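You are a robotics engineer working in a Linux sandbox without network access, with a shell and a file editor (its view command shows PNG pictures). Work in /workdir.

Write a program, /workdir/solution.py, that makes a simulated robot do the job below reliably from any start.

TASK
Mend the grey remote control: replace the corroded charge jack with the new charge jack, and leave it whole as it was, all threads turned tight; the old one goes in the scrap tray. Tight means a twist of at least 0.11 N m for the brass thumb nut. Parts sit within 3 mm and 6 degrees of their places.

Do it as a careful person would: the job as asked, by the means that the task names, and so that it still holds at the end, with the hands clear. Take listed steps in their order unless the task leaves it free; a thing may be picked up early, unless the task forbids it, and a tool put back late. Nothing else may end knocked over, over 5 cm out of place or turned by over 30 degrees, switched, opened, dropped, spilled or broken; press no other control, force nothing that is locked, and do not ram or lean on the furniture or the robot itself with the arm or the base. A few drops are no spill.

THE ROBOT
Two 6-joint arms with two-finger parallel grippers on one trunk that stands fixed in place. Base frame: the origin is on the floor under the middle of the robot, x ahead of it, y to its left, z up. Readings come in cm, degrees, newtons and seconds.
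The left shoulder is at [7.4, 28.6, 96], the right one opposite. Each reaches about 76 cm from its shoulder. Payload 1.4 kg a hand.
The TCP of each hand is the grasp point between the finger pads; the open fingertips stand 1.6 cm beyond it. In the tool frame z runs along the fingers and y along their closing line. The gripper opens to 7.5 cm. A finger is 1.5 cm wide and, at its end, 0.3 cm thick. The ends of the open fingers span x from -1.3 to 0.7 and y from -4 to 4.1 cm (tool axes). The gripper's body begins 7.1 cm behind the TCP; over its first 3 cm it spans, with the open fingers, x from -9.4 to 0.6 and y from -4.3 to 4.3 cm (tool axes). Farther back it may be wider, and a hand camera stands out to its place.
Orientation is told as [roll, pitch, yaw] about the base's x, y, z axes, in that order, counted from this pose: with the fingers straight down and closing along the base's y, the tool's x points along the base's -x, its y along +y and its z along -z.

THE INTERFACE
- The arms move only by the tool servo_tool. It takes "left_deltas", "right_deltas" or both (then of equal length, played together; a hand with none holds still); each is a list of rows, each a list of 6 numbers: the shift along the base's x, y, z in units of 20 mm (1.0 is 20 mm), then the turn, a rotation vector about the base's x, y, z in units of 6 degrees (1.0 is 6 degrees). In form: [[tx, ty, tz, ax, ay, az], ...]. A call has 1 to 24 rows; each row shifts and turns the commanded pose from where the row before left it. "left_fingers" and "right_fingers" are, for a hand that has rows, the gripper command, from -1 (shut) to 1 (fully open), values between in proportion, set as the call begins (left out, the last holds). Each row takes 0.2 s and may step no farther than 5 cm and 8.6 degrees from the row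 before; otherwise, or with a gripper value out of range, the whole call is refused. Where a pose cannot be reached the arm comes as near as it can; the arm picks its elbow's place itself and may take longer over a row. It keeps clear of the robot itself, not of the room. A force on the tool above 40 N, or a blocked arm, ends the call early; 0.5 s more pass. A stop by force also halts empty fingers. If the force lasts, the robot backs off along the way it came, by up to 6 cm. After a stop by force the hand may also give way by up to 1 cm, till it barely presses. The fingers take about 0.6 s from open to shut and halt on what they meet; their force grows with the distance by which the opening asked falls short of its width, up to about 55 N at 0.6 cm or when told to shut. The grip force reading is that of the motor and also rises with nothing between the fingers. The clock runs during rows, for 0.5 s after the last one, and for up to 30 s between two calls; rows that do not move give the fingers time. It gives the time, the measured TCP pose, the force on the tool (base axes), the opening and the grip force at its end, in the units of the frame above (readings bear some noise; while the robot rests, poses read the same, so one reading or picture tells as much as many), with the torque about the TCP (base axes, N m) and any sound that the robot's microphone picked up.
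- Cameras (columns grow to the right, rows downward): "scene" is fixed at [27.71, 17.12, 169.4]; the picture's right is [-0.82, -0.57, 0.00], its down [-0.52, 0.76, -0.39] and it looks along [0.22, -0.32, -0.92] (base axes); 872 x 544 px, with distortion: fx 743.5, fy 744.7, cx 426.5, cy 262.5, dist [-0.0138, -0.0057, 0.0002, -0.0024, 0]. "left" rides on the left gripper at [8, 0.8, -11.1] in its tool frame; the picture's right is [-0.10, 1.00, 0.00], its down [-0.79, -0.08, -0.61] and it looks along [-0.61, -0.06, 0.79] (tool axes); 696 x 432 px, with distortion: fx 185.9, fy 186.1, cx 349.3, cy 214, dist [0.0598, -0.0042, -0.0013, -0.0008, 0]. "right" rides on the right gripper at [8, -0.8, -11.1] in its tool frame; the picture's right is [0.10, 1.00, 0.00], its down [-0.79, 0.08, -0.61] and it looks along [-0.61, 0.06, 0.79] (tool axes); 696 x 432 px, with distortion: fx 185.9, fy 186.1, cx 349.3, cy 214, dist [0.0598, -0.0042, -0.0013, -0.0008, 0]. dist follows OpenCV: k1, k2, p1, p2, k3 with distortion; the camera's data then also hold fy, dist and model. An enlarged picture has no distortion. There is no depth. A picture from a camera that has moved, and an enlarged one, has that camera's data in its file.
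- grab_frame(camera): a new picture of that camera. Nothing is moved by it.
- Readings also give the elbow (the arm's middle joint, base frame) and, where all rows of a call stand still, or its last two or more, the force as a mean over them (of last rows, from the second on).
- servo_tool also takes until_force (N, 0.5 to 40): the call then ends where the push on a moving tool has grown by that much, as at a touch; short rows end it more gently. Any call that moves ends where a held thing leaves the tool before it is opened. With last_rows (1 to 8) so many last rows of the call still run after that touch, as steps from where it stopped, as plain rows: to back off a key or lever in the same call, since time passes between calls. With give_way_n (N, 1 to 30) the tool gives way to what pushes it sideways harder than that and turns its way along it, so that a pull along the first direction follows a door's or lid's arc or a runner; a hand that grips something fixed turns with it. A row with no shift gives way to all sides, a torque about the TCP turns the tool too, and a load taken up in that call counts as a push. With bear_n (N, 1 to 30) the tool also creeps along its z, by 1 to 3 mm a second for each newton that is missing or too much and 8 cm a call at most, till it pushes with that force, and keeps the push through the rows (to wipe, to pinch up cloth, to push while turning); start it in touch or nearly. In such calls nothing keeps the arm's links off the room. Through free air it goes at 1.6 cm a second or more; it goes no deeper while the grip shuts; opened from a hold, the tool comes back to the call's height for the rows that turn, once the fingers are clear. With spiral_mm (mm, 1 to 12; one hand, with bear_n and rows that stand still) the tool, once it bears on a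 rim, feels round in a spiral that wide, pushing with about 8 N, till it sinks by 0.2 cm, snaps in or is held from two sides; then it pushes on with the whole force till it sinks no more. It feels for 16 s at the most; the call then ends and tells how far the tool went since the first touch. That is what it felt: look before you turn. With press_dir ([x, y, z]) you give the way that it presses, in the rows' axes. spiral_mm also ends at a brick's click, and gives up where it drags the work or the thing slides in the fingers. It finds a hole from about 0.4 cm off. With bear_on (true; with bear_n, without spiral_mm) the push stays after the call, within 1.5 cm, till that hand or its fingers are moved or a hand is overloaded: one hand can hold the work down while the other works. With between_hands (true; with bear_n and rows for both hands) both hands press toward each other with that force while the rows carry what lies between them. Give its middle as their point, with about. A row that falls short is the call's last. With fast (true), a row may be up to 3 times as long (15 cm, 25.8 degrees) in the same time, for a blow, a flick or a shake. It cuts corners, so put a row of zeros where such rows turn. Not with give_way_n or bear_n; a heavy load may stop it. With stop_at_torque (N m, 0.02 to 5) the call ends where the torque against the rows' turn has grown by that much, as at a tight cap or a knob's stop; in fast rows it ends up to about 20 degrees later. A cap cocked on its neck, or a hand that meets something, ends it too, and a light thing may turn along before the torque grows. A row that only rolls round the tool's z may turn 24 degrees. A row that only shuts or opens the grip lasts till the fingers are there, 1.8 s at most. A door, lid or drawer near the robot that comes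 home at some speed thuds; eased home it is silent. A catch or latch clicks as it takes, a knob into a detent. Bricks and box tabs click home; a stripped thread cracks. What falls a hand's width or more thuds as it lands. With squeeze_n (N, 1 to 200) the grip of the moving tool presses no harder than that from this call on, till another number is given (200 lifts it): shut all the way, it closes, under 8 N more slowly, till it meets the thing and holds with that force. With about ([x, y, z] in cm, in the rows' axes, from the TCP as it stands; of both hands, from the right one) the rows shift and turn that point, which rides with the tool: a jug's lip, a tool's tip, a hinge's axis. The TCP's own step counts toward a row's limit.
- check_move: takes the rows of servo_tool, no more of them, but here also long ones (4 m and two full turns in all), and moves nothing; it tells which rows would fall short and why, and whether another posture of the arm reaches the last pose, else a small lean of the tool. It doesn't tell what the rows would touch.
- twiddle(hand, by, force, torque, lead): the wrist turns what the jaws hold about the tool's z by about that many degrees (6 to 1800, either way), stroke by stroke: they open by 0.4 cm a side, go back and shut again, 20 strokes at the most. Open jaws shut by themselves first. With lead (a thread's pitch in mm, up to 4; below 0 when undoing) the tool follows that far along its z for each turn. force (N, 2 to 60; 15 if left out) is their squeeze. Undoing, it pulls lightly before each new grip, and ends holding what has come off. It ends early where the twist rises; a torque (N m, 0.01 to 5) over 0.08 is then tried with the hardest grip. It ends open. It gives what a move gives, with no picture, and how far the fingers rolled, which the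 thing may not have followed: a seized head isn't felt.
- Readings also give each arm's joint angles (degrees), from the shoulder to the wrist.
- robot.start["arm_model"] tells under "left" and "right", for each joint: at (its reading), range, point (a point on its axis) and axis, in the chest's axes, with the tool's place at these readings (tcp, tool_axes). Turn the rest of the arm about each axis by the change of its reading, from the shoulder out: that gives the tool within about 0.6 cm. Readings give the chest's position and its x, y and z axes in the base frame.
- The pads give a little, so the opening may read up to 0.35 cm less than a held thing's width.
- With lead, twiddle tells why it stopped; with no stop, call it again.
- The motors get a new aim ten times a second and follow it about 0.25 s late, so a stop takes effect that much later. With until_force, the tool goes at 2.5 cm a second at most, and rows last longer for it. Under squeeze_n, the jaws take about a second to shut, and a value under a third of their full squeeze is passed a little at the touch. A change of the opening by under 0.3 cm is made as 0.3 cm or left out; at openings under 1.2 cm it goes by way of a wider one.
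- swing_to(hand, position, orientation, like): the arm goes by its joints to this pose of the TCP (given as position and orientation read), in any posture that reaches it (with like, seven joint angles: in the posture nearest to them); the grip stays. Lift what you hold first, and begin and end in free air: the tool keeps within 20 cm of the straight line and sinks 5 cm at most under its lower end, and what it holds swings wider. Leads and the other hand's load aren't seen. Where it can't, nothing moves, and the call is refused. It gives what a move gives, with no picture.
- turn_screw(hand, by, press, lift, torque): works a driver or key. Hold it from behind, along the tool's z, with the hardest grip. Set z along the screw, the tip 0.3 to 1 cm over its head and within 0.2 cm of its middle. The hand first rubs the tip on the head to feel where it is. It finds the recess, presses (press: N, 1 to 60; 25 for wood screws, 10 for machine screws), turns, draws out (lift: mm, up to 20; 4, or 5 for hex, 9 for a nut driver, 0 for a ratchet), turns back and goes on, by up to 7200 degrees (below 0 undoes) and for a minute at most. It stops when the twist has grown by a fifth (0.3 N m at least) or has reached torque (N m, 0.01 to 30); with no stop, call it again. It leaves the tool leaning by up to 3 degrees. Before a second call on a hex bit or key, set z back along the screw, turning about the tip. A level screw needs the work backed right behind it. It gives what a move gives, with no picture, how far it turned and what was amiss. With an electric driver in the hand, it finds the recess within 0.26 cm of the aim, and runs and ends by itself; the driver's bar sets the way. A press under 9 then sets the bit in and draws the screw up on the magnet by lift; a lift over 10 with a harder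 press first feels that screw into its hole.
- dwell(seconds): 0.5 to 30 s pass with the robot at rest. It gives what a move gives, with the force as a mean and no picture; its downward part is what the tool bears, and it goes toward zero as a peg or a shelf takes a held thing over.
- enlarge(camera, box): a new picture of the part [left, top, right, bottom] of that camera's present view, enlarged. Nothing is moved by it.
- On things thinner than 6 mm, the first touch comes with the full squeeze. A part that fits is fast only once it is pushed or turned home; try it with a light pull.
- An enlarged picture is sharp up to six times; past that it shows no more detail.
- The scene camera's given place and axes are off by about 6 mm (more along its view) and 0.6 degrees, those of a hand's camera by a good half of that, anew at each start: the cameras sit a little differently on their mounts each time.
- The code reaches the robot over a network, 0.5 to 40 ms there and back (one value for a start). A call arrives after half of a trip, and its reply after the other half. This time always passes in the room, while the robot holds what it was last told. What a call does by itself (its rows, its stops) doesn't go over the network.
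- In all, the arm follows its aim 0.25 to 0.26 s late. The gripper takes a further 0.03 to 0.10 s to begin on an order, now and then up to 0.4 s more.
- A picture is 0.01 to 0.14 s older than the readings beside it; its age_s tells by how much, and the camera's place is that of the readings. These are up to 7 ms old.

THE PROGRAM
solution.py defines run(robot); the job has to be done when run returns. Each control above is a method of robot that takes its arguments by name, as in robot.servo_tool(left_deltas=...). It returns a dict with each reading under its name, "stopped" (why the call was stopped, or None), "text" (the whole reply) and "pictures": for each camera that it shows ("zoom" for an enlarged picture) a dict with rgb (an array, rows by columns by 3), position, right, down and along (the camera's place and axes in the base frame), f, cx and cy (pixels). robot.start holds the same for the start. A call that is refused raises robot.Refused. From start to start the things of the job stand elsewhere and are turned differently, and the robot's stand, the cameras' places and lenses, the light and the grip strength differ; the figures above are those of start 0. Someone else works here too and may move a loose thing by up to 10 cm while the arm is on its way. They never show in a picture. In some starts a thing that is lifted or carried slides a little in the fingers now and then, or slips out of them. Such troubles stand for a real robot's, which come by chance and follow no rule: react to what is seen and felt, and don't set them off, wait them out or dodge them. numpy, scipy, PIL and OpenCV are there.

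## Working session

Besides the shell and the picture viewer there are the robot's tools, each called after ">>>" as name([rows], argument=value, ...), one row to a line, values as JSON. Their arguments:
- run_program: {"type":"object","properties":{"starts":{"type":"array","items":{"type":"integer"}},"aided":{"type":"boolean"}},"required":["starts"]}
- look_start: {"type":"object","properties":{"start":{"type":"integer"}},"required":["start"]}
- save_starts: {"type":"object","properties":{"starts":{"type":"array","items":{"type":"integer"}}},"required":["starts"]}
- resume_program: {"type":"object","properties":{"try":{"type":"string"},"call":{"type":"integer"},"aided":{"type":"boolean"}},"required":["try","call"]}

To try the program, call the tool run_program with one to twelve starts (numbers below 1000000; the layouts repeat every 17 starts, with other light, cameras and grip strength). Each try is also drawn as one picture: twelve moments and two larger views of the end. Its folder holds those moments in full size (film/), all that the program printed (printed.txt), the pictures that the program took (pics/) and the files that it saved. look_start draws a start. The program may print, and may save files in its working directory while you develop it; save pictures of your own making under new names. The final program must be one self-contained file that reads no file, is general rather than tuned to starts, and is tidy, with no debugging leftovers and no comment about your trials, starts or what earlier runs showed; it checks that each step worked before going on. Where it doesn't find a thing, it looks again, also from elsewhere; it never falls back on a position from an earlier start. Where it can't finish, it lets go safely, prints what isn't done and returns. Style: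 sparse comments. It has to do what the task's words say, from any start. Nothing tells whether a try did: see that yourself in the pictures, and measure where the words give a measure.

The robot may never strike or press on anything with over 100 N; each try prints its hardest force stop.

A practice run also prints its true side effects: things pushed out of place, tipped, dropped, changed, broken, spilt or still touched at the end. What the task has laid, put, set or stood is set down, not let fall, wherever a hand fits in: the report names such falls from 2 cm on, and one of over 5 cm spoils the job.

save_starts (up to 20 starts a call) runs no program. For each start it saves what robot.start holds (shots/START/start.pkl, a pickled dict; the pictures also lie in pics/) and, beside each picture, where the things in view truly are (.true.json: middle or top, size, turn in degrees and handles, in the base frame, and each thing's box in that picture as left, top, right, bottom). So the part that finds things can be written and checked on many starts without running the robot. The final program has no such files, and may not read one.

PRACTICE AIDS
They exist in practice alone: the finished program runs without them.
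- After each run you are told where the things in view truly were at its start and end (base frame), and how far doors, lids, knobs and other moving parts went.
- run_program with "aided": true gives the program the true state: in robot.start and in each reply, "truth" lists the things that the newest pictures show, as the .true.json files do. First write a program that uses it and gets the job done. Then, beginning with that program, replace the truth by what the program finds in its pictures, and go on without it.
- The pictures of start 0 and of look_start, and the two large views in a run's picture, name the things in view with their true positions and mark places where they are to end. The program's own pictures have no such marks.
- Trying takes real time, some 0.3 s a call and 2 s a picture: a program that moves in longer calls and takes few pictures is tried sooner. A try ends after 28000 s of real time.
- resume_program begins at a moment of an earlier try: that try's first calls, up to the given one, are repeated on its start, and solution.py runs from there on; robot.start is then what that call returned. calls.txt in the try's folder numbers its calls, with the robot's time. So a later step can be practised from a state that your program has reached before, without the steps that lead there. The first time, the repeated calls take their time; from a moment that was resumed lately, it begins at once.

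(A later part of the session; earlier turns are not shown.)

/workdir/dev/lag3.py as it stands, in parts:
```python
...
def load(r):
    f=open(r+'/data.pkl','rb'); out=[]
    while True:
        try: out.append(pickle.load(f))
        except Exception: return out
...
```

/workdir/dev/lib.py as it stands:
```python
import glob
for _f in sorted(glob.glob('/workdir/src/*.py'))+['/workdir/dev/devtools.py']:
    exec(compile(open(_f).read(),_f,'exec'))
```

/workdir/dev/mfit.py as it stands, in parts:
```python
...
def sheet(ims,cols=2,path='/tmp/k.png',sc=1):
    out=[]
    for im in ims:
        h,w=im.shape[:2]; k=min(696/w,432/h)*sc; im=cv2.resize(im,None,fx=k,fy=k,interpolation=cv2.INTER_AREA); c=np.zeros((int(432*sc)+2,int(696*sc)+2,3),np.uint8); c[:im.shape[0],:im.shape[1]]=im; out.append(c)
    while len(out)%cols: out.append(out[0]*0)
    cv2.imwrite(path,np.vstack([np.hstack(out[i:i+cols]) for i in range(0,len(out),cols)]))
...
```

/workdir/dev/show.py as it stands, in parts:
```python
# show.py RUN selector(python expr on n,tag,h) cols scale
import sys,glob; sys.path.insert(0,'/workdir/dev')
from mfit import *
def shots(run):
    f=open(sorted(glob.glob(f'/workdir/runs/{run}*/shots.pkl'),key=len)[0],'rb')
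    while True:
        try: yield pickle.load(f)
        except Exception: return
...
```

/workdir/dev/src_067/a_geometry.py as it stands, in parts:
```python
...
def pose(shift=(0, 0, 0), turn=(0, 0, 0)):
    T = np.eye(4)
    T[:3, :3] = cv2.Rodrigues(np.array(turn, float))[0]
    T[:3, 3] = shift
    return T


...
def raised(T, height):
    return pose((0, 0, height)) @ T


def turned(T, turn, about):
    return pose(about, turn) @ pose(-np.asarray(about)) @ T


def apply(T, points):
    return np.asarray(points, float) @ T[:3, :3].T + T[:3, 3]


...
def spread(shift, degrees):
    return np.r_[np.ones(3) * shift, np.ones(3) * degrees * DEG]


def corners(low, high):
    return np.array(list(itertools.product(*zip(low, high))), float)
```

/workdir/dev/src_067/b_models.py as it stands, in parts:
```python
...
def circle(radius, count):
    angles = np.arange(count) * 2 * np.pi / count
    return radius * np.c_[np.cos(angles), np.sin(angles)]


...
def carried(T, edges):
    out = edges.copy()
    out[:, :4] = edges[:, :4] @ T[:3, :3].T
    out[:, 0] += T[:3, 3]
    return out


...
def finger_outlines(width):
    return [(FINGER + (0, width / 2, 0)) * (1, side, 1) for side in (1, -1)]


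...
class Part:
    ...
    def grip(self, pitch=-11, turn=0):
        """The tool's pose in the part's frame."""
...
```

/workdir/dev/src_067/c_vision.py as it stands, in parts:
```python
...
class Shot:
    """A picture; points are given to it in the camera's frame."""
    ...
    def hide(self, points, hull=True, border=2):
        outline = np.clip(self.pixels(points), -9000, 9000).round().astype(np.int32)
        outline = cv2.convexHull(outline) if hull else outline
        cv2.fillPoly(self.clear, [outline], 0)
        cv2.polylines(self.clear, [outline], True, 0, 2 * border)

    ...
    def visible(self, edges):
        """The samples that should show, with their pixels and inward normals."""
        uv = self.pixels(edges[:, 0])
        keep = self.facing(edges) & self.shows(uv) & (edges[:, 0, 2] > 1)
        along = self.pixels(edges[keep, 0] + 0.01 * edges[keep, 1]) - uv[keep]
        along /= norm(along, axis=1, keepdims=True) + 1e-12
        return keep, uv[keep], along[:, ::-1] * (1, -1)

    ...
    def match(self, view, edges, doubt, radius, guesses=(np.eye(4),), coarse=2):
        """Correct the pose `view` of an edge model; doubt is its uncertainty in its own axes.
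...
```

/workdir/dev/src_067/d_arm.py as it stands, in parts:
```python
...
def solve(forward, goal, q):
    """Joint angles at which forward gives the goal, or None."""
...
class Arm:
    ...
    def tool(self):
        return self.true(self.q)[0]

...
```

View /tmp/k.png

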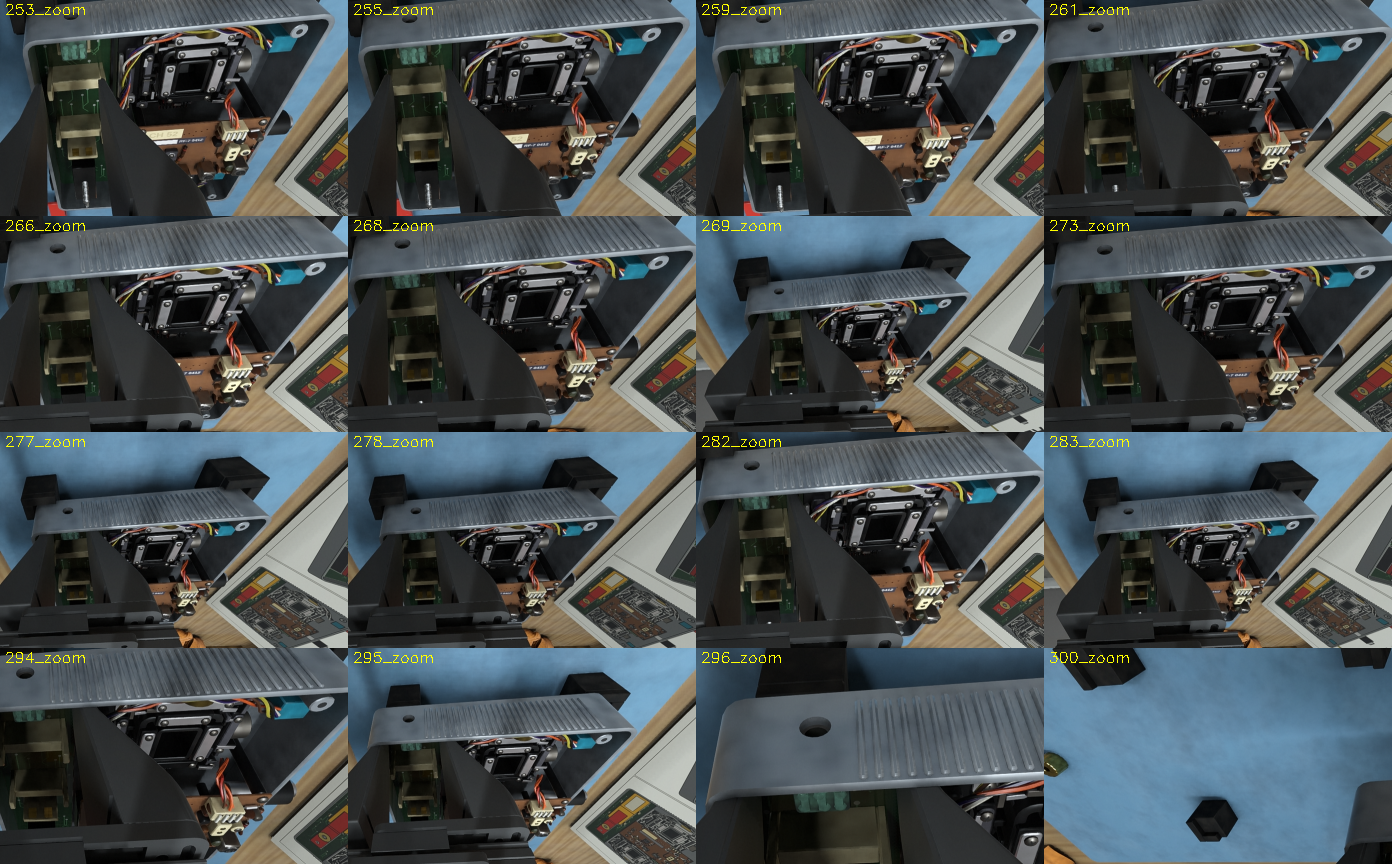

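>>> run_program(starts=[415], aided=true)

```text
start 415: the program ran to its end; ended at 422 s after 256 calls; force stops 0; side effects: none; picture: runs/069_start415/film.png
truly, at the start (base frame, cm): yellow battery pack middle [41.9, -12.1, 81.5], turned -90.0 degrees; red pack clamp middle [41.9, -18.3, 82.4], turned -90.0 degrees; new charge jack middle [44.1, -1.1, 75.9], turned 178.0 degrees; brass thumb nut middle [41.9, -20.4, 83.2], turned -90.0 degrees; scrap tray top [52.0, 3.3, 75.6], turned -90.0 degrees; grey remote control middle [47.9, -16.2, 79.4], turned -90.0 degrees; repair board middle [47.5, -18.2, 76.2], turned -90.0 degrees; scrap tray middle [52.0, 3.3, 76.1], turned -90.0 degrees
truly, at the end (base frame, cm): yellow battery pack middle [35.3, 3.8, 76.6], turned -89.0 degrees; red pack clamp middle [38.1, -37.4, 76.1], turned -90.0 degrees; new charge jack middle [44.1, -1.1, 75.9], turned 178.0 degrees; brass thumb nut middle [48.2, -38.4, 75.9], turned -20.0 degrees; corroded charge jack middle [51.9, 2.6, 76.3], turned -89.0 degrees; scrap tray top [52.0, 3.3, 75.6], turned -90.0 degrees; scrap tray middle [52.0, 3.3, 76.1], turned -90.0 degrees; grey remote control middle [47.9, -16.1, 79.4], turned -90.0 degrees; repair board middle [47.5, -18.2, 76.2], turned -90.0 degrees; red tape gun middle [67.4, 20.9, 76.9], turned 2.0 degrees; repair leaflet middle [75.4, -14.6, 87.3], turned -90.0 degrees; brown carton right bottom flap middle [55.3, 39.5, 74.4], turned to -0.0 degrees (shut 90.0, open 0.0); brown carton right wall middle [63.0, 39.5, 74.4], turned to 2.0 degrees (shut 90.0, open 0.0); brown carton back bottom flap middle [54.9, 42.5, 75.1], turned to 0.0 degrees (shut 90.0, open 0.0); brown carton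 back wall middle [63.0, 42.5, 75.1], turned to 178.0 degrees (shut 90.0, open 0.0); brown carton right top flap middle [70.7, 39.5, 74.4], turned to -0.0 degrees (shut 90.0, open 0.0)
truly, parts that move: brown carton right bottom flap turns from 90 (shut) to 0 (open) degrees: -0 at the start, -0 to -0 on the way, -0 at the end; brown carton back bottom flap turns from 90 (shut) to 0 (open) degrees: 0 at the start, 0 to 0 on the way, 0 at the end; brown carton front bottom flap turns from 90 (shut) to 0 (open) degrees: 0 at the start, 0 to 0 on the way, 0 at the end; brown carton back wall turns from 90 (shut) to 0 (open) degrees: 178 at the start, 178 to 178 on the way, 178 at the end; brown carton right wall turns from 90 (shut) to 0 (open) degrees: 2 at the start, 2 to 2 on the way, 2 at the end; brown carton left bottom flap turns from 90 (shut) to 0 (open) degrees: 0 at the start, 0 to 0 on the way, 0 at the end; brown carton right top flap turns from 90 (shut) to 0 (open) degrees: -0 at the start, -0 to -0 on the way, -0 at the end
0@0 1@22 2@142 3@164 4@211 real 550s
```

```bash
cd /workdir && awk '$1>=198 && $1<=240' runs/069_start415/log.txt | cut -c1-150 | head -50; cat runs/068_start415/pics/261_zoom.json; python dev/show.py 069_start415 "tag=='fix' and 213<n<232" 2 1
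```

```text
198 l fix [0.06 0.09 -0.25 -0.38 -0.13 -0.32] 0.71 278
199 r anchor [-0.01 0.02 -0.01 -0.00 0.00 0.00] 
200 r travel [0.02 0.02 0.03 -0.17 -0.03 0.04] 
200 l choose 1.13 7.31 [-7.00 25.29 3.17 -0.00 -27.08 -90.00]
201 l anchor [-0.04 -0.02 -0.07 0.10 -0.01 -0.10] 
203 l travel [-0.08 0.16 -0.10 0.03 0.17 -0.07] 
204 l load [-0.08 0.01 0.05 -0.34 -0.10 -0.19] 0.92 97 [-6.89 23.73 2.59 -0.13 -0.38 0.40] T(-6.40 23.77 2.90 y1 t1)
205 l fix [0.35 -0.61 0.10 0.45 0.22 0.31] 0.59 111
206 l fix [0.76 -0.42 -0.14 1.31 -0.27 1.21] 0.62 115
207 l go [0.05 -0.13 -0.38 -0.28 -0.17 -0.17] 
209 l grip 3.89 0.00 
210 l go [0.21 -0.20 0.19 -0.42 -0.51 -0.01] 
211 l sight battery pack [-7.03 24.20 -0.33 0.61 0.15 0.31] 0.98 1.00 T(-6.60 24.17 -0.00 y1 t0) (0, 0) 126.00
212 l anchor [-0.01 0.02 -0.02 0.00 -0.00 0.00] 
214 l travel [0.05 -0.10 0.12 4.48 4.00 -0.14] 
215 l fix [0.05 -0.19 0.20 0.23 0.31 0.28] 0.78 230
216 l go [0.17 -0.10 0.05 -0.28 -0.37 0.28] 
217 l fix [-0.09 0.14 -0.04 -0.00 0.01 -0.04] 0.79 213
218 l nudge [-0.11 0.14 -0.12 0.37 0.68 0.29] [0.00 0.00 0.00 -0.77 0.37 0.00] [0.01 0.08 -0.67 -0.58 0.37 -0.01]
219 l fix [-0.05 -0.02 -0.03 0.10 -0.03 0.02] 0.79 206
220 l go [-0.01 -0.04 0.05 0.30 0.02 -0.30] 
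221 l fix [0.10 -0.28 -0.14 0.91 -0.54 0.76] 0.68 109
222 l fix [0.11 -0.28 -0.15 0.94 -0.54 0.78] 0.68 109
223 l grip 1.41 32.20 
224 r anchor [0.00 0.00 0.00 0.00 -0.00 0.00] 
225 r travel [0.08 0.07 0.12 0.06 0.13 -0.11] 
226 r fix [-0.02 0.02 0.00 0.10 -0.03 0.17] 0.80 325
227 r go [-0.01 0.10 0.03 0.02 0.10 0.08] 
228 r fix [0.01 0.10 0.06 -0.09 0.02 -0.06] 0.80 305
229 r nudge [0.01 0.10 -0.09 -0.59 0.04 0.13] [0.00 0.00 0.00 0.00 -0.68 0.00] [-0.12 -0.03 0.03 -0.02 -0.71 0.04]
230 r fix [-0.03 -0.07 -0.03 0.06 -0.07 0.13] 0.80 309
231 r go [0.01 -0.04 -0.18 -0.23 0.11 0.15] 
232 r drive [-0.28 0.17 -0.33 -0.30 0.73 0.35] (0, 8, -22) [-2.10 -6.30 24.20] 0.00 
233 l grip 1.41 56.20 
234 l drive [0.09 0.01 0.09 -0.11 -0.19 -0.06] [-0.48 0.50 4.00] [3.80 -3.30 -3.50] 1.41 
235 l drive [0.06 0.04 0.18 -0.21 -0.28 -0.03] [-0.72 0.75 6.00] [8.00 -6.60 -6.30] 1.41 
236 l drive [0.21 -0.08 2.42 -1.24 -1.12 0.00] [-0.96 1.00 8.00] [1.40 -1.20 -1.70] 1.41 pop
237 r drive [-0.11 0.15 -0.00 0.68 0.55 0.02] (0, 0, 0) [-1.20 -1.60 5.80] 0.00 
238 r go [0.02 0.03 0.04 -0.06 -0.30 -0.12] 
239 r go [0.16 -0.17 0.01 -0.29 -0.29 -0.23] 
240 l fix [0.02 -0.05 -0.09 -0.11 -0.13 -0.03] 0.75 214
240 l choose 0.00 5.12 [10.05 23.80 2.63 -0.00 -11.30 -90.00]
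{"position": [42.31, 0.74, 91.09], "right": [0.9886, -0.1232, 0.0862], "down": [-0.1438, -0.6067, 0.7819], "along": [-0.044, -0.7854, -0.6174], "f": 590.0, "cx": 111.6, "cy": 188.7, "age_s": 0.05}8 [215, 217, 219, 221, 222, 226, 228, 230]
```

View /tmp/k.png

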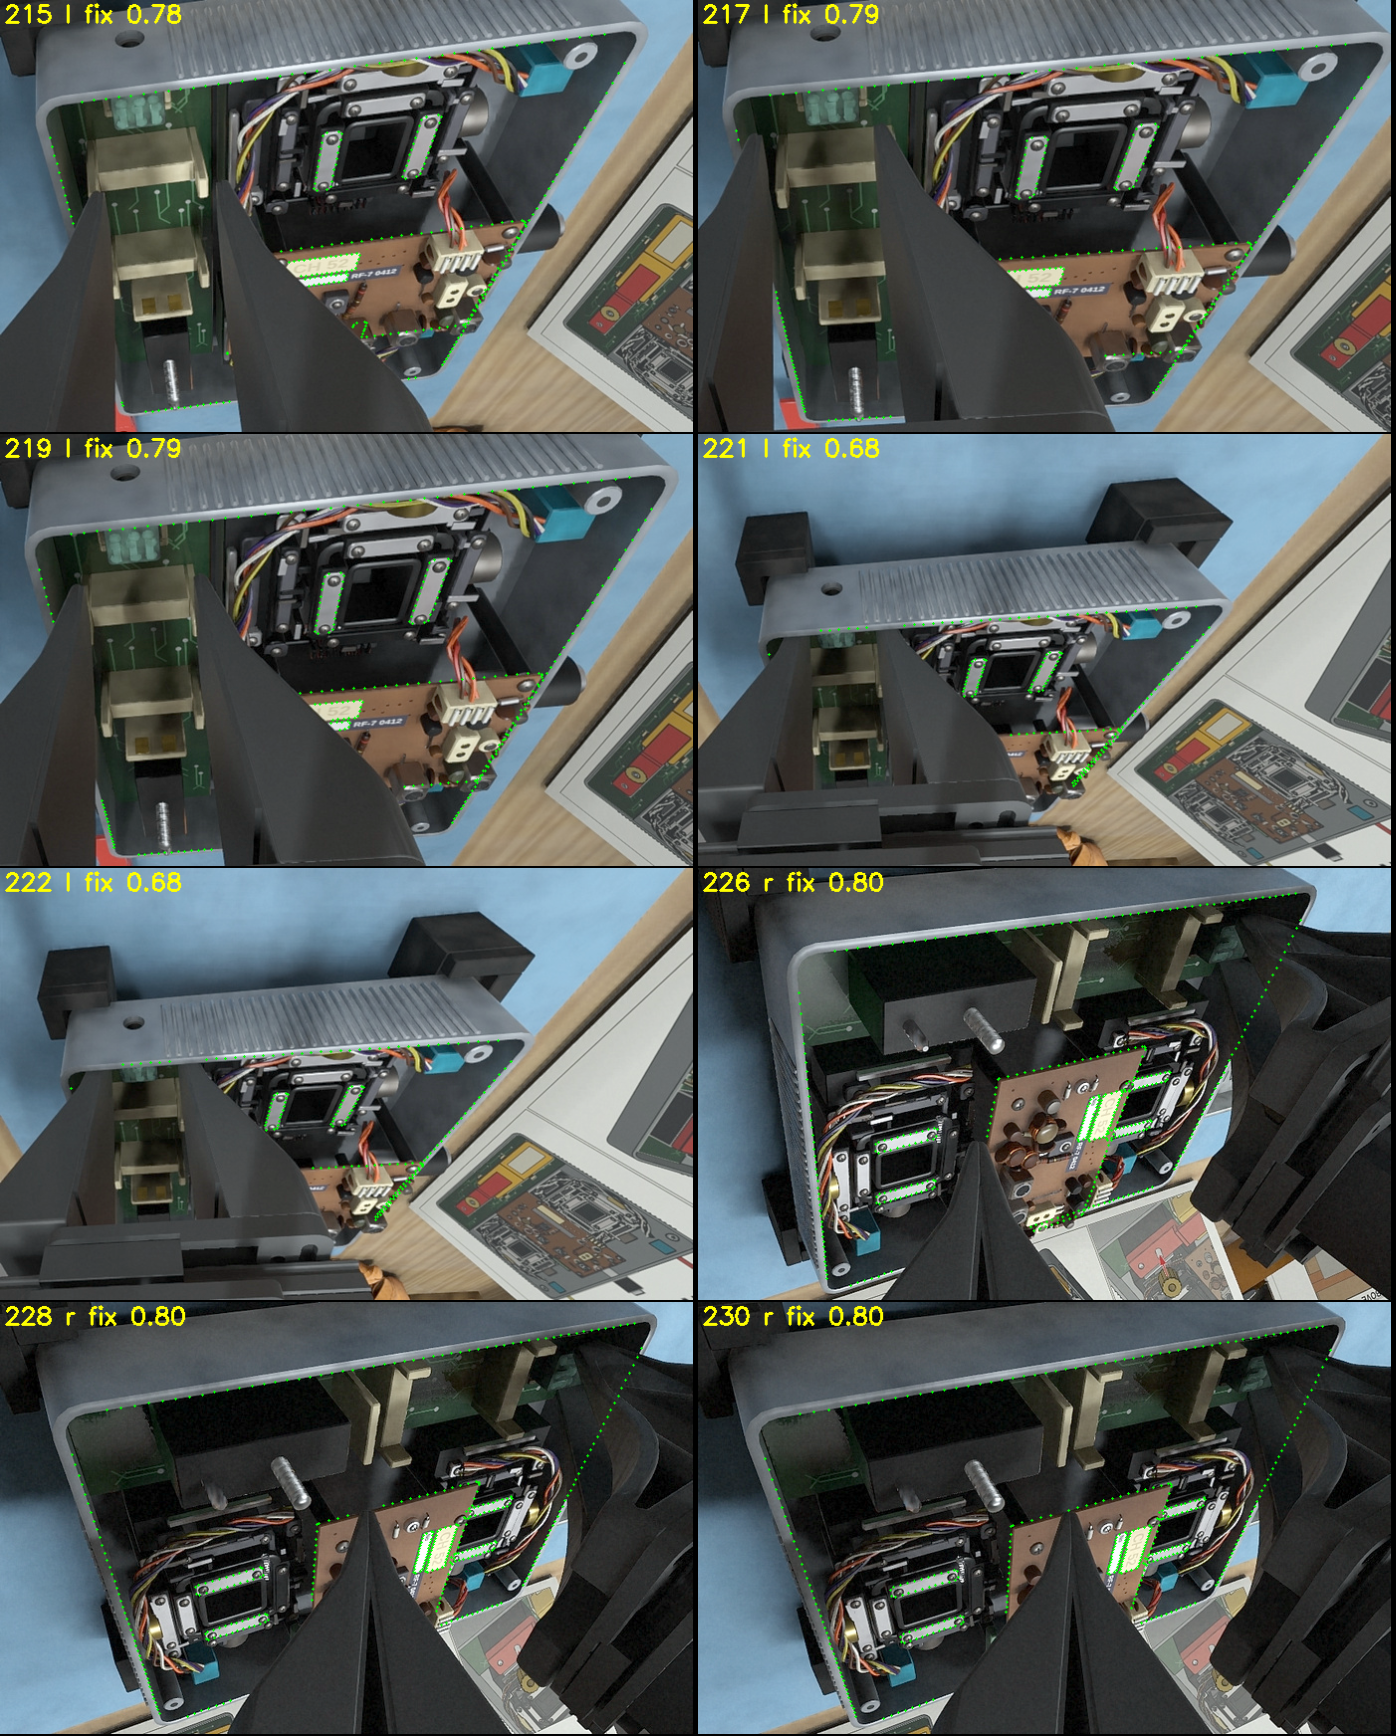

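```bash
cd /workdir && cat > /tmp/fx.py <<'E'
import sys,re,glob; sys.path.insert(0,'/workdir/dev')
from show import *
for r in sorted(glob.glob('/workdir/runs/06[4569]_start*')):
    out=[];other=[]
    for d in shots(r.split('/')[-1]):
        if d['tag']!='fix' or not d['last']: continue
        tips=apply(d['tool'],TIPS); D,sh,c=d['last']['r']; wide=d['last']['a'][0][0]>1
        e=apply(inv(D),TIPS)-TIPS
        s='%s%d/%.2f'%('W' if wide else '',c,sh)+('(%.1f)'%norm(e) if norm(e)>.25 else '')
        if tips[2]<5 and norm(tips[:2]-(0,12.25))<1.5: out.append(s)
        elif c<150: other.append(s+'@%d,%d,%d'%tuple(tips))
    print(r[-8:],' '.join(out[:6]).replace('0.','.'),'|',' '.join(other[:6]).replace('0.','.'))
E
python /tmp/fx.py
```

```text
_start35 129/.63 152/.62 155/.61 159/.62 136/.65 | 147/.51(.3)@-8,20,3
_start37 131/.67 163/.67 165/.66 174/.69 159/.73 174/.68 | W113/.68(.3)@-6,23,5 W115/.69(.3)@-6,23,5 W119/.60(.3)@-4,21,6 W107/.66(.4)@-6,23,5 W109/.67(.4)@-6,23,5
_start39 158/.69 198/.68 196/.67 172/.69 | 122/.60(.3)@-7,24,5
_start40 130/.65 131/.65 183/.63 182/.68 178/.66 183/.67 | W107/.61(.9)@-1,-22,3 W106/.61(1.0)@-1,-22,3
_start43 108/.58 W120/.68 152/.66 160/.68 162/.69 171/.68 | W99/.59(.6)@-4,22,5 W98/.59(.6)@-4,22,5 146/.69@-5,21,6
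_start46 112/.61 W116/.66(.3) | W102/.68(.8)@-5,22,3 W102/.68(.8)@-5,22,3 149/.68(.5)@2,18,3
_start48 107/.59 W113/.65 152/.64 154/.64 152/.62 120/.59 | 
_start49 W110/.65 W110/.65 140/.64 144/.65 145/.66 117/.66 | 105/.57(.8)@-7,24,4 W106/.59(1.0)@-7,24,4 138/.41(.3)@0,22,2
start205 108/.61 W115/.69 164/.64 148/.66 154/.67 118/.61 | 121/.51(.3)@-8,20,3
start300 124/.66 179/.71 183/.69 176/.72 175/.71 179/.71 | 
start301 127/.62 128/.64 156/.67 166/.69 166/.70 168/.69 | W98/.64(.4)@-5,22,3 W95/.62(.6)@-5,22,3
start302 126/.62 164/.65 155/.61 167/.64 142/.64 | 
start303 132/.68 168/.71 172/.70 172/.70 141/.67 | 
start304 W116/.70 W116/.70(.4) W110/.66 153/.71 156/.71 150/.72 | 
start305 145/.69 189/.65 187/.70 185/.68 191/.68 166/.70 | 
start306 154/.70 213/.71 183/.67 189/.68 191/.67 170/.72 | 134/.67(.4)@-3,20,3
start307 W115/.70 W114/.70 133/.61 137/.62 142/.62 117/.61 | 123/.59(.4)@-8,21,3
start308 W116/.69 W121/.72 W122/.71 157/.71 148/.68 156/.70 | 
start311 164/.73 180/.69 179/.68 165/.71 179/.68 155/.70 | 128/.51(.4)@-7,24,4 127/.59(.4)@-7,23,5
start315 109/.61 W125/.70 153/.65 159/.67 171/.70 137/.69 | 131/.57@-7,24,4
start306  | W115/.65(.3)@-6,24,4 W115/.65(.3)@-6,24,4 148/.66@-7,24,5
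start415 W110/.68 W110/.68 | 114/.61(.7)@-6,24,4 W115/.62(.9)@-6,24,4
```

```bash
cd /workdir && cat > /tmp/rp.py <<'E'
import sys,re,glob,json; sys.path.insert(0,'/workdir/dev')
from show import *
D0={d['n']:d for d in shots('069_start415') if d['tag']=='fix'}
mount=D0[215]['mount']; cam=None; prev=None; ims=[]
for n in (253,255,259,261,266,268,269,273,277,278,282,283):
    p=json.load(open(f'runs/068_start415/pics/{n}_zoom.json')); p['rgb']=cv2.imread(f'runs/068_start415/pics/{n}_zoom.png')[...,::-1]
    s=Shot(p)
    for o in finger_outlines(2.6): s.hide(apply(inv(mount),o),hull=False)
    s.hide(apply(inv(mount), corners((-9.4, -4.6, -13), (0.7, 4.6, -6.6))))
    cam=D0[215]['tool']@mount if cam is None else cam@inv(prev)@s.given
    prev=s.given; tool=cam@inv(mount); edges=carried(inv(tool),REMOTE_EDGES)
    D,sh,c=s.match(inv(mount),edges,spread(.5,.5),.08*s.f)
    Dw,shw,cw=s.match(inv(mount),edges,spread(3,4),.08*s.f)
    t=tool@inv(D); tw=tool@inv(Dw); cam=t@mount
    print(n,apply(tool,TIPS).round(2),'->',apply(t,TIPS).round(2),Rotation.from_matrix((t@FINGERS_DOWN)[:3,:3]).as_euler('xyz',degrees=True).round(1),'%.2f %d'%(sh,c),'wide',apply(tw,TIPS).round(2),'%.2f %d'%(shw,cw))
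    im=np.ascontiguousarray((255*(p['rgb']/255)**.6).astype(np.uint8)[...,::-1])
    for u in s.visible(carried(inv(cam),REMOTE_EDGES))[1]: cv2.circle(im,(int(u[0]),int(u[1])),1,(0,255,0),-1)
    cv2.putText(im,str(n),(4,22),0,.8,(0,255,255),2)
    if n in (259,261,268,282): ims.append(im)
sheet(ims,2,sc=1)
E
python /tmp/rp.py; awk '$1>=223 && $1<262' runs/068_start415/calls.txt | awk '{printf "%s:%s:%s ",$1,$2,substr($4,1,3)}'
```

```text
253 [ 0.06 12.07  8.41] -> [-0.38 12.41  8.02] [  3.5 -13.2 -90.7] 0.37 113 wide [-0.43 12.47  8.27] 0.43 129
255 [ 0.05 11.79  6.3 ] -> [ 0.29 11.71  6.21] [  3.5 -13.6 -91.2] 0.39 98 wide [ 0.29 11.71  6.22] 0.38 96
259 [ 0.2  11.92  6.59] -> [ 0.01 12.01  6.46] [  2.3 -12.6 -90.9] 0.42 109 wide [-0.03 12.07  6.6 ] 0.44 112
261 [ 0.12 11.87  3.92] -> [ 0.42 11.29  4.22] [  3.1 -14.5 -90.2] 0.35 67 wide [ 0.42 11.29  4.26] 0.35 71
266 [ 0.19 11.66  3.84] -> [ 0.18 11.57  3.84] [  2.1 -13.5 -89.9] 0.35 63 wide [ 0.18 11.57  3.84] 0.34 62
268 [ 0.32 11.41  4.01] -> [ 0.31 11.35  4.06] [  2.2 -13.9 -89.6] 0.38 69 wide [ 0.31 11.34  4.06] 0.38 69
269 [ 0.31 11.35  4.06] -> [ 0.32 11.22  4.07] [  1.8 -13.8 -89.1] 0.43 80 wide [ 0.32 11.17  3.96] 0.49 87
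273 [-0.07 11.62  3.94] -> [-0.29 11.86  4.28] [ -0.3 -13.5 -89.7] 0.44 89 wide [-0.27 11.85  4.27] 0.44 89
277 [-0.17 11.77  3.58] -> [-0.02 11.77  3.47] [ -0.2 -12.9 -89.5] 0.56 95 wide [ 0.11 11.53  3.18] 0.55 91
278 [-0.02 11.77  3.47] -> [-0.03 11.81  3.51] [ -0.3 -12.9 -89.7] 0.56 95 wide [-0.06 11.88  3.59] 0.57 98
282 [ 0.34 11.42  4.26] -> [ 0.33 11.69  4.43] [  0.1 -12.9 -89.6] 0.48 88 wide [ 0.33 11.72  4.46] 0.51 92
283 [ 0.34 11.69  4.43] -> [ 0.34 11.77  4.48] [ -0.1 -12.3 -89.7] 0.58 103 wide [ 0.35 11.83  4.51] 0.61 109
223:369.2:ser 224:369.2:enl 225:370.5:ser 226:371.8:ser 227:373.1:ser 228:373.1:enl 229:374.1:dwe 230:374.1:enl 231:374.2:enl 232:376.1:ser 233:377.4:ser 234:378.7:ser 235:378.7:enl 236:380.0:ser 237:381.3:ser 238:382.6:ser 239:382.6:enl 240:383.2:enl 241:385.0:ser 242:386.3:ser 243:387.7:ser 244:387.7:enl 245:387.8:enl 246:389.9:ser 247:391.2:ser 248:392.5:ser 249:393.6:ser 250:394.5:ser 251:395.2:ser 252:395.9:ser 253:396.6:swi 254:400.2:ser 255:400.2:enl 256:400.3:enl 257:400.9:enl 258:401.7:swi 259:407.0:ser 260:408.1:ser 261:408.1:enl 
```

View /tmp/k.png

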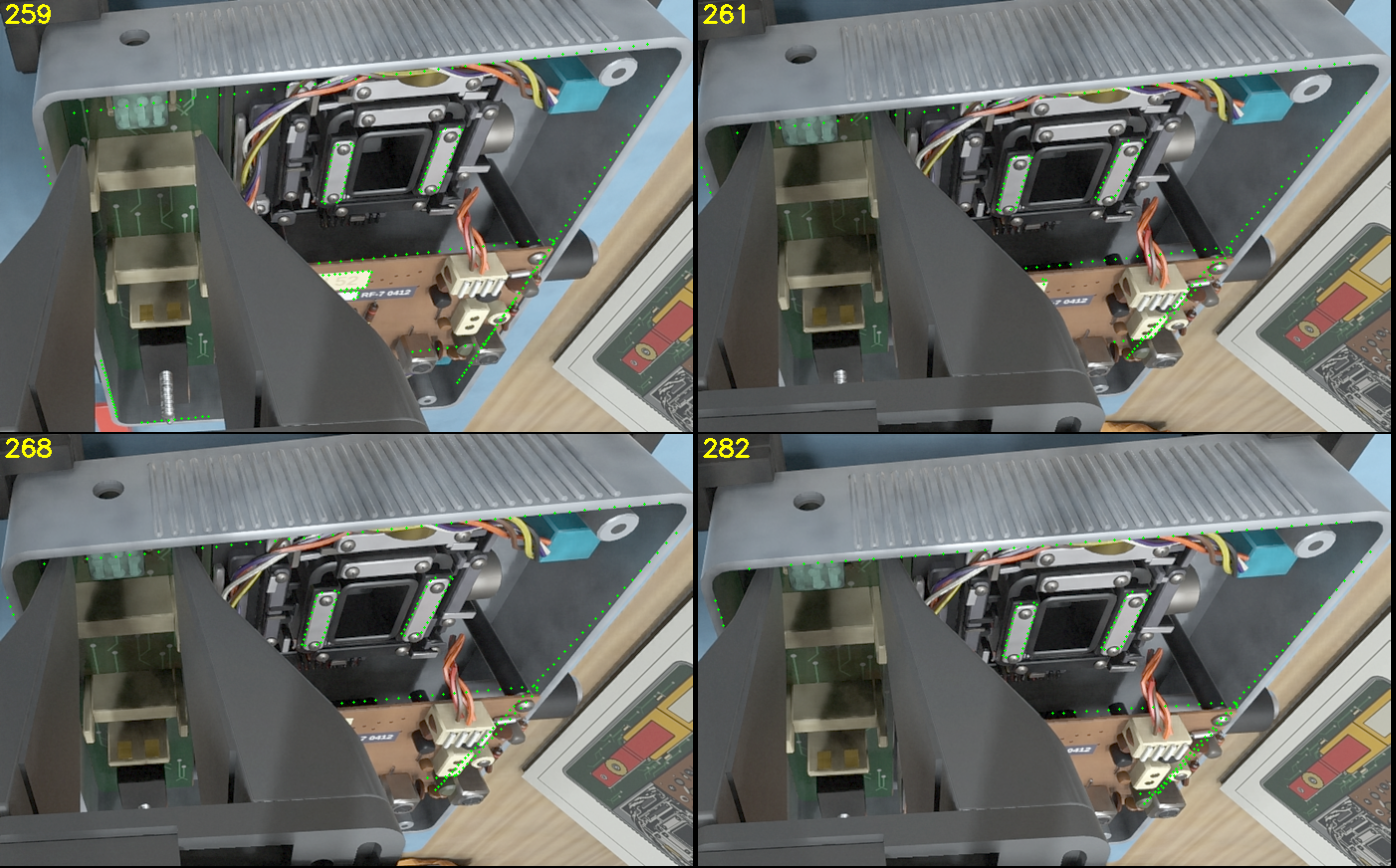

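```bash
cd /workdir && python - <<'E'
s=open('/tmp/rp.py').read()
s=s.replace("    D,sh,c=s.match(inv(mount),edges,spread(.5,.5),.08*s.f)","""    D,sh,c=s.match(inv(mount),edges,spread(.5,.5),.08*s.f)
    for _ in range(3*(n==253)):
        tilts = [raised(turned(D, (a * DEG, b * DEG, 0), apply(D, edges[:, 0].mean(0))), z / 6) for a, b, z in itertools.product((-4, 0, 4), repeat=3)]
        D,sh,c=s.match(inv(mount),edges,spread(3,4),.08*s.f,tilts)""")
open('/tmp/rp.py','w').write(s)
E
python /tmp/rp.py; grep fingers runs/069_start415/log.txt
```

```text
253 [ 0.06 12.07  8.41] -> [-0.26 12.31  8.55] [  0.2 -11.1 -89.8] 0.83 248 wide [-0.43 12.47  8.27] 0.43 129
255 [ 0.07 11.76  6.78] -> [ 0.22 11.79  6.81] [  0.5 -11.4 -90. ] 0.80 198 wide [ 0.22 11.79  6.81] 0.80 198
259 [ 0.15 11.98  7.2 ] -> [-0.05 12.09  6.99] [ -0.1 -10.8 -89.9] 0.80 205 wide [-0.05 12.09  6.99] 0.80 205
261 [-0.04 12.03  4.45] -> [ 0.3  11.69  4.71] [  0.7 -11.8 -90.4] 0.61 116 wide [ 0.29 11.64  4.68] 0.52 99
266 [ 0.05 12.09  4.36] -> [ 0.06 12.    4.32] [ -0.  -10.5 -90.1] 0.66 115 wide [ 0.06 12.    4.32] 0.66 114
268 [ 0.21 11.82  4.48] -> [ 0.19 11.91  4.59] [  0.1 -10.6 -90.3] 0.67 120 wide [ 0.19 11.92  4.59] 0.67 120
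269 [ 0.19 11.91  4.59] -> [ 0.2  11.89  4.56] [  0.3 -10.3 -90.2] 0.72 128 wide [ 0.21 11.85  4.5 ] 0.73 129
273 [-0.18 12.31  4.46] -> [-0.23 12.24  4.49] [ -1.4 -10.3 -90.5] 0.66 125 wide [-0.23 12.23  4.49] 0.65 124
277 [-0.13 12.19  3.79] -> [-0.02 12.21  3.7 ] [ -0.9  -9.8 -90.1] 0.69 118 wide [ 0.02 12.08  3.56] 0.68 114
278 [-0.02 12.21  3.7 ] -> [-0.01 12.18  3.65] [ -0.7  -9.7 -90. ] 0.69 118 wide [ 0.01 12.09  3.57] 0.67 112
282 [ 0.37 11.74  4.37] -> [ 0.35 11.89  4.5 ] [ -0.  -10.4 -89.6] 0.67 118 wide [ 0.35 11.9   4.51] 0.66 117
283 [ 0.37 11.89  4.5 ] -> [ 0.36 11.88  4.5 ] [  0.  -10.4 -89.6] 0.70 121 wide [ 0.36 11.87  4.49] 0.71 122
13 l fingers [-0.01 0.24 0.23 -0.09 0.12 0.07] 0.93 115
22 r fingers [-0.31 0.41 -0.10 -0.20 -0.07 0.12] 0.89 110
```

```bash
cd /workdir && grep " l nudge" runs/069_start415/log.txt | cut -c1-140; cat > /tmp/nd.py <<'E'
import re,glob,numpy as np
np.set_printoptions(precision=2,suppress=True,linewidth=200)
A=[]
for r in sorted(glob.glob('/workdir/runs/06[459]_start*')):
    for h in 'lr':
        R=[[np.array(x.split(),float) for x in re.findall(r'\[(.*?)\]',l)] for l in open(r+'/log.txt') if f' {h} nudge' in l]
        if not R: continue
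        R=np.array(R); st,mv=R[:,1],R[:,2]; A.append(R)
        un=(st==0)&(abs(mv)>.2)
        if h=='l': print(r[-8:],h,len(R),'uncommanded',un.sum(0),'rms err',np.sqrt((((mv-st)*(st!=0))**2).sum(0)/np.maximum((st!=0).sum(0),1)))
R=np.concatenate(A); st,mv=R[:,1],R[:,2]
print(len(R),((st==0)&(mv>.2)).sum(0),((st==0)&(mv<-.2)).sum(0),(st==0).sum(0))
for j in range(6):
    for s in (1,-1):
        k=st[:,j]*s>0; e=(mv-st)[k,j]*s; print(j,s,k.sum(),np.percentile(e,[5,25,50,75,95]))
E
python /tmp/nd.py
```

```text
176 l nudge [-0.08 0.05 -0.21 0.31 0.14 -0.02] [0.00 0.36 0.00 0.00 0.22 0.35] [-0.12 0.04 0.16 -0.07 0.03 0.20]
177 l nudge [-0.02 -0.01 -0.22 0.12 0.14 0.29] [0.00 0.00 0.00 0.34 0.06 -0.07] [0.03 0.01 -0.11 0.34 0.02 -0.32]
178 l nudge [-0.02 -0.01 -0.18 0.12 0.14 0.29] [0.00 0.23 0.00 0.00 0.00 0.00] [0.00 0.02 0.06 -0.08 0.00 0.00]
218 l nudge [-0.11 0.14 -0.12 0.37 0.68 0.29] [0.00 0.00 0.00 -0.77 0.37 0.00] [0.01 0.08 -0.67 -0.58 0.37 -0.01]
249 l nudge [0.24 -0.27 -0.21 0.94 1.21 0.16] [0.00 5.87 -12.83 10.84 -0.56 0.00] [-0.02 5.04 -11.65 10.10 -0.40 -0.20]
250 l nudge [-0.00 -0.10 0.06 1.44 1.68 -0.28] [0.00 0.29 0.00 -0.77 -0.20 0.24] [-0.04 0.03 0.60 -1.37 -0.10 0.43]
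251 l nudge [0.30 -0.31 0.19 1.01 1.03 -0.30] [0.00 0.00 0.00 0.14 0.00 0.00] [-0.02 -0.02 0.29 0.52 0.01 0.00]
_start35 l 8 uncommanded [0 0 0 0 0 0] rms err [0.22 0.21 0.   0.23 0.24 0.19]
_start37 l 25 uncommanded [0 0 4 0 0 0] rms err [0.08 0.16 0.   0.28 0.12 0.15]
_start39 l 17 uncommanded [0 0 1 0 0 0] rms err [0.05 0.28 0.   0.14 0.15 0.21]
_start40 l 3 uncommanded [0 0 0 0 0 0] rms err [0.   0.   0.   0.29 0.13 0.  ]
_start43 l 25 uncommanded [0 0 3 1 0 0] rms err [0.08 0.2  0.   0.26 0.16 0.15]
_start46 l 25 uncommanded [0 0 1 1 0 0] rms err [0.1  0.18 0.   0.26 0.13 0.17]
_start48 l 29 uncommanded [0 0 0 0 0 0] rms err [0.15 0.19 0.   0.32 0.14 0.22]
_start49 l 16 uncommanded [0 0 0 0 0 0] rms err [0.12 0.18 0.   0.21 0.14 0.15]
start205 l 6 uncommanded [0 0 0 0 0 0] rms err [0.   0.11 0.   0.21 0.19 0.14]
start300 l 13 uncommanded [0 0 1 0 0 0] rms err [0.24 0.24 0.   0.43 0.13 0.15]
start301 l 23 uncommanded [0 0 5 2 0 0] rms err [0.   0.26 0.   0.3  0.13 0.12]
start302 l 5 uncommanded [0 0 0 0 0 0] rms err [0.   0.11 0.   0.13 0.08 0.2 ]
start303 l 3 uncommanded [0 0 0 0 0 0] rms err [0.   0.21 0.   0.   0.09 0.09]
start304 l 8 uncommanded [0 0 0 0 0 0] rms err [0.   0.24 0.   0.18 0.16 0.08]
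start305 l 16 uncommanded [0 0 5 1 0 0] rms err [0.   0.44 0.   0.43 0.1  0.13]
start306 l 22 uncommanded [0 0 3 0 0 0] rms err [0.04 0.72 0.   0.35 0.23 0.2 ]
start307 l 2 uncommanded [0 0 0 0 0 0] rms err [0.   0.   0.   0.36 0.04 0.16]
start308 l 5 uncommanded [0 0 0 0 0 0] rms err [0.   0.3  0.   0.18 0.08 0.09]
start311 l 11 uncommanded [0 0 2 0 0 0] rms err [0.14 0.29 0.   0.41 0.12 0.06]
start315 l 12 uncommanded [0 0 0 0 0 0] rms err [0.04 0.22 0.   0.2  0.17 0.17]
start415 l 7 uncommanded [0 0 3 0 0 0] rms err [0.   0.48 1.18 0.47 0.12 0.2 ]
968 [ 0  0 31  4  0  0] [ 1  0 28  5  0  0] [920 473 957 395 207 617]
0 1 27 [-0.3  -0.12 -0.05  0.03  0.12]
0 -1 21 [-0.17 -0.12 -0.03 -0.01  0.15]
1 1 302 [-0.41 -0.21 -0.1   0.08  0.31]
1 -1 193 [-0.32 -0.21 -0.09  0.12  0.5 ]
2 1 10 [-0.34 -0.11  0.1   0.3   0.42]
2 -1 1 [-1.18 -1.18 -1.18 -1.18 -1.18]
3 1 282 [-0.34 -0.19 -0.06  0.12  0.4 ]
3 -1 291 [-0.45 -0.23 -0.07  0.1   0.49]
4 1 339 [-0.26 -0.12 -0.04  0.04  0.16]
4 -1 422 [-0.24 -0.13 -0.05  0.03  0.16]
5 1 159 [-0.24 -0.12 -0.03  0.08  0.21]
5 -1 192 [-0.3  -0.14 -0.02  0.09  0.29]
```

```bash
cd /workdir && cat > /tmp/nd2.py <<'E'
import re,glob,pickle,numpy as np
np.set_printoptions(precision=2,suppress=True,linewidth=200)
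rows=[]
for r in sorted(glob.glob('/workdir/runs/06[459]_start*')):
    f=open(r+'/data.pkl','rb'); Dd={}
    while True:
        try: d=pickle.load(f); Dd[d['n']]=d
        except Exception: break
    last={'l':0,'r':0}; prev=None
    for l in open(r+'/log.txt'):
        w=l.split()
        if len(w)<3: continue
        if w[2]=='anchor': last[w[1]]=int(w[0])
        if w[2]=='nudge':
            m,st,mv=[np.array(x.split(),float) for x in re.findall(r'\[(.*?)\]',l)]
            d=Dd[int(w[0])]; q=np.degrees(d['q'])
            rows.append((q[2],int(w[0])-last[w[1]],mv[2]-st[2],st[1],st[3]))
            if st[2]==0 and abs(mv[2])>.3: print(r[-8:],w[0],w[1],'el %.0f since %d'%rows[-1][:2],st,mv)
R=np.array(rows)
for a,b in ((0,36),(36,42),(42,50),(50,60),(60,80),(80,180)):
    k=(R[:,0]>=a)&(R[:,0]<b); print(a,b,k.sum(),(abs(R[k,2])>.2).mean().round(2),R[k,2].std().round(2))
E
python /tmp/nd2.py
```

```text
_start37 335 l el 48 since 10 [ 0.    0.    0.    0.41 -0.42  0.32] [ 0.06 -0.12  0.42  0.41 -0.4   0.02]
_start37 336 l el 47 since 11 [ 0.    0.    0.   -0.47  0.12  0.  ] [-0.03  0.18 -0.37 -0.07  0.16  0.01]
_start43 296 l el 60 since 10 [ 0.   -0.21  0.    0.   -0.09  0.41] [ 0.04 -0.37  0.31 -0.24 -0.06  0.39]
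_start43 520 l el 56 since 12 [ 0.   -0.3   0.    0.   -0.18  0.  ] [-0.01  0.02 -0.9   0.14 -0.22  0.05]
_start43 545 l el 52 since 5 [ 0.    0.    0.   -0.55  0.   -0.11] [-0.06  0.2  -0.37 -0.04 -0.11 -0.16]
_start48 28 r el 60 since 5 [ 0.   -0.52  0.   -0.38 -0.2   0.  ] [-0.07 -1.02  0.54 -1.15 -0.11 -0.05]
_start48 47 r el 65 since 4 [ 0.   -0.35  0.    0.14  0.18  0.  ] [-0.02 -0.81  0.47 -0.04  0.17 -0.08]
_start48 947 r el 62 since 13 [ 0.    0.17  0.   -0.14  0.25  0.  ] [ 0.11 -0.13  0.55 -0.97  0.18  0.04]
_start48 992 r el 64 since 7 [ 0.   -0.34  0.    0.    0.08 -0.77] [ 0.18 -0.4   0.52 -0.08  0.11 -0.71]
_start48 993 r el 65 since 8 [ 0.   -0.2   0.   -0.43  0.41  0.  ] [ 0.   -0.48  0.72 -0.23  0.41  0.  ]
start300 27 r el 92 since 4 [ 0.    2.6   0.   -1.43 -1.03  0.  ] [-0.16  1.8   0.44 -1.81 -1.03  0.01]
start300 344 l el 56 since 9 [0.   0.29 0.   0.37 0.39 0.  ] [-0.09  0.07  0.33  0.17  0.27 -0.03]
start305 258 l el 41 since 3 [ 0.   -0.8   0.   -0.59  0.    0.  ] [-0.04 -2.04  2.33 -1.67 -0.05  0.02]
start305 259 l el 42 since 4 [ 0.    0.    0.   -0.51 -0.06  0.  ] [-0.09  0.07  0.91 -1.1  -0.07 -0.06]
start305 260 l el 43 since 5 [ 0.   -0.47  0.   -0.09 -0.18  0.  ] [ 0.02 -0.73  0.74 -0.43  0.04  0.1 ]
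start306 222 l el 41 since 6 [ 0.   -0.3   0.   -0.2  -0.37  0.  ] [-0.07 -1.11  0.6  -0.88 -0.13  0.07]
start306 437 r el 53 since 5 [ 0.   -0.49  0.   -0.24 -0.87  0.  ] [-0.15 -1.33  0.62 -1.23 -0.95 -0.03]
start311 249 l el 39 since 5 [ 0.    0.    0.    0.57 -0.24  0.  ] [ 0.06 -0.1  -0.64  1.34 -0.23  0.05]
start415 218 l el 35 since 6 [ 0.    0.    0.   -0.77  0.37  0.  ] [ 0.01  0.08 -0.67 -0.58  0.37 -0.01]
start415 250 l el 41 since 4 [ 0.    0.29  0.   -0.77 -0.2   0.24] [-0.04  0.03  0.6  -1.37 -0.1   0.43]
0 36 1 1.0 0.0
36 42 9 0.78 0.83
42 50 8 0.62 0.41
50 60 129 0.11 0.16
60 80 290 0.11 0.14
80 180 531 0.02 0.08
```

```bash
cd /workdir && cat > /tmp/el.py <<'E'
import sys,glob; sys.path.insert(0,'/workdir/dev')
import os; os.chdir('/tmp')
from lib import *
import lib
for r in ['069_start415']+['065_start%d'%n for n in (300,301,302,303,304,305,306,307,308,311,315,205)]:
    f=sorted(glob.glob(f'/workdir/runs/{r}/job*.pkl'),key=lambda f:int(f.split('job')[-1][:-4]))[4]
    job,_=pickle.load(open(f,'rb')); a=job.left
    def el(T):
        q=solve(a.true,T,a.chain.neutral); return '--' if q is None else '%2.0f'%(q[2]/DEG)
    out=[]
    for shift in [(0,0,0)]+[(5,0,0)]*(r[-3:]=='415'):
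        S=pose(shift)
        print(r[-3:],(inv(a.to_work)@S)[:2,3].round(0),'jack',[el(S@job.old.seat@job.old.grip(p))+'/'+el(S@raised(job.old.seat,3)@job.old.grip(p)) for p in (-11,-15,-19,-23,-27,-31)],'pack',[el(S@raised(job.pack.seat,1.5)@job.pack.grip(p)) for p in (-11,-15,-19,-23,-27,-31)])
E
python /tmp/el.py | tr -d "',"
```

```text
415 [ 43. -21.] jack [41/35 50/46 58/54 64/61 70/67 75/72] pack [-- -- 32 45 55 62]
415 [ 48. -21.] jack [--/-- --/-- 28/-- 41/34 49/45 56/53] pack [-- -- -- -- -- 37]
300 [ 43. -16.] jack [62/58 68/64 73/69 77/74 82/79 86/83] pack [38 48 57 64 70 75]
301 [ 41. -10.] jack [75/71 79/76 83/80 86/83 90/87 93/90] pack [59 65 70 75 80 84]
302 [ 37. -17.] jack [80/77 85/82 89/86 93/91 97/95 101/99] pack [63 70 76 81 87 91]
303 [42. -1.] jack [96/93 98/95 100/98 103/100 104/102 106/104] pack [86 89 92 95 98 100]
304 [ 38. -16.] jack [78/75 83/80 87/84 92/89 96/93 99/97] pack [60 67 74 79 85 90]
305 [49. -6.] jack [73/70 77/73 80/77 83/80 86/83 89/86] pack [59 64 69 73 77 81]
306 [ 46. -16.] jack [37/29 46/41 53/49 59/56 65/61 70/66] pack [-- -- 25 40 50 57]
307 [31. -6.] jack [114/111 117/114 120/117 123/120 126/123 129/126] pack [103 107 110 114 118 121]
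308 [37. -5.] jack [99/96 102/99 105/102 108/105 110/107 113/110] pack [88 92 95 99 102 106]
311 [ 47. -15.] jack [25/-- 40/32 49/44 56/52 62/58 67/64] pack [-- -- -- 31 44 53]
315 [42.  0.] jack [94/91 96/93 98/95 100/98 102/100 104/102] pack [84 87 90 93 96 98]
205 [31. -6.] jack [114/111 117/114 120/117 123/120 126/123 129/126] pack [103 107 110 114 118 121]
```

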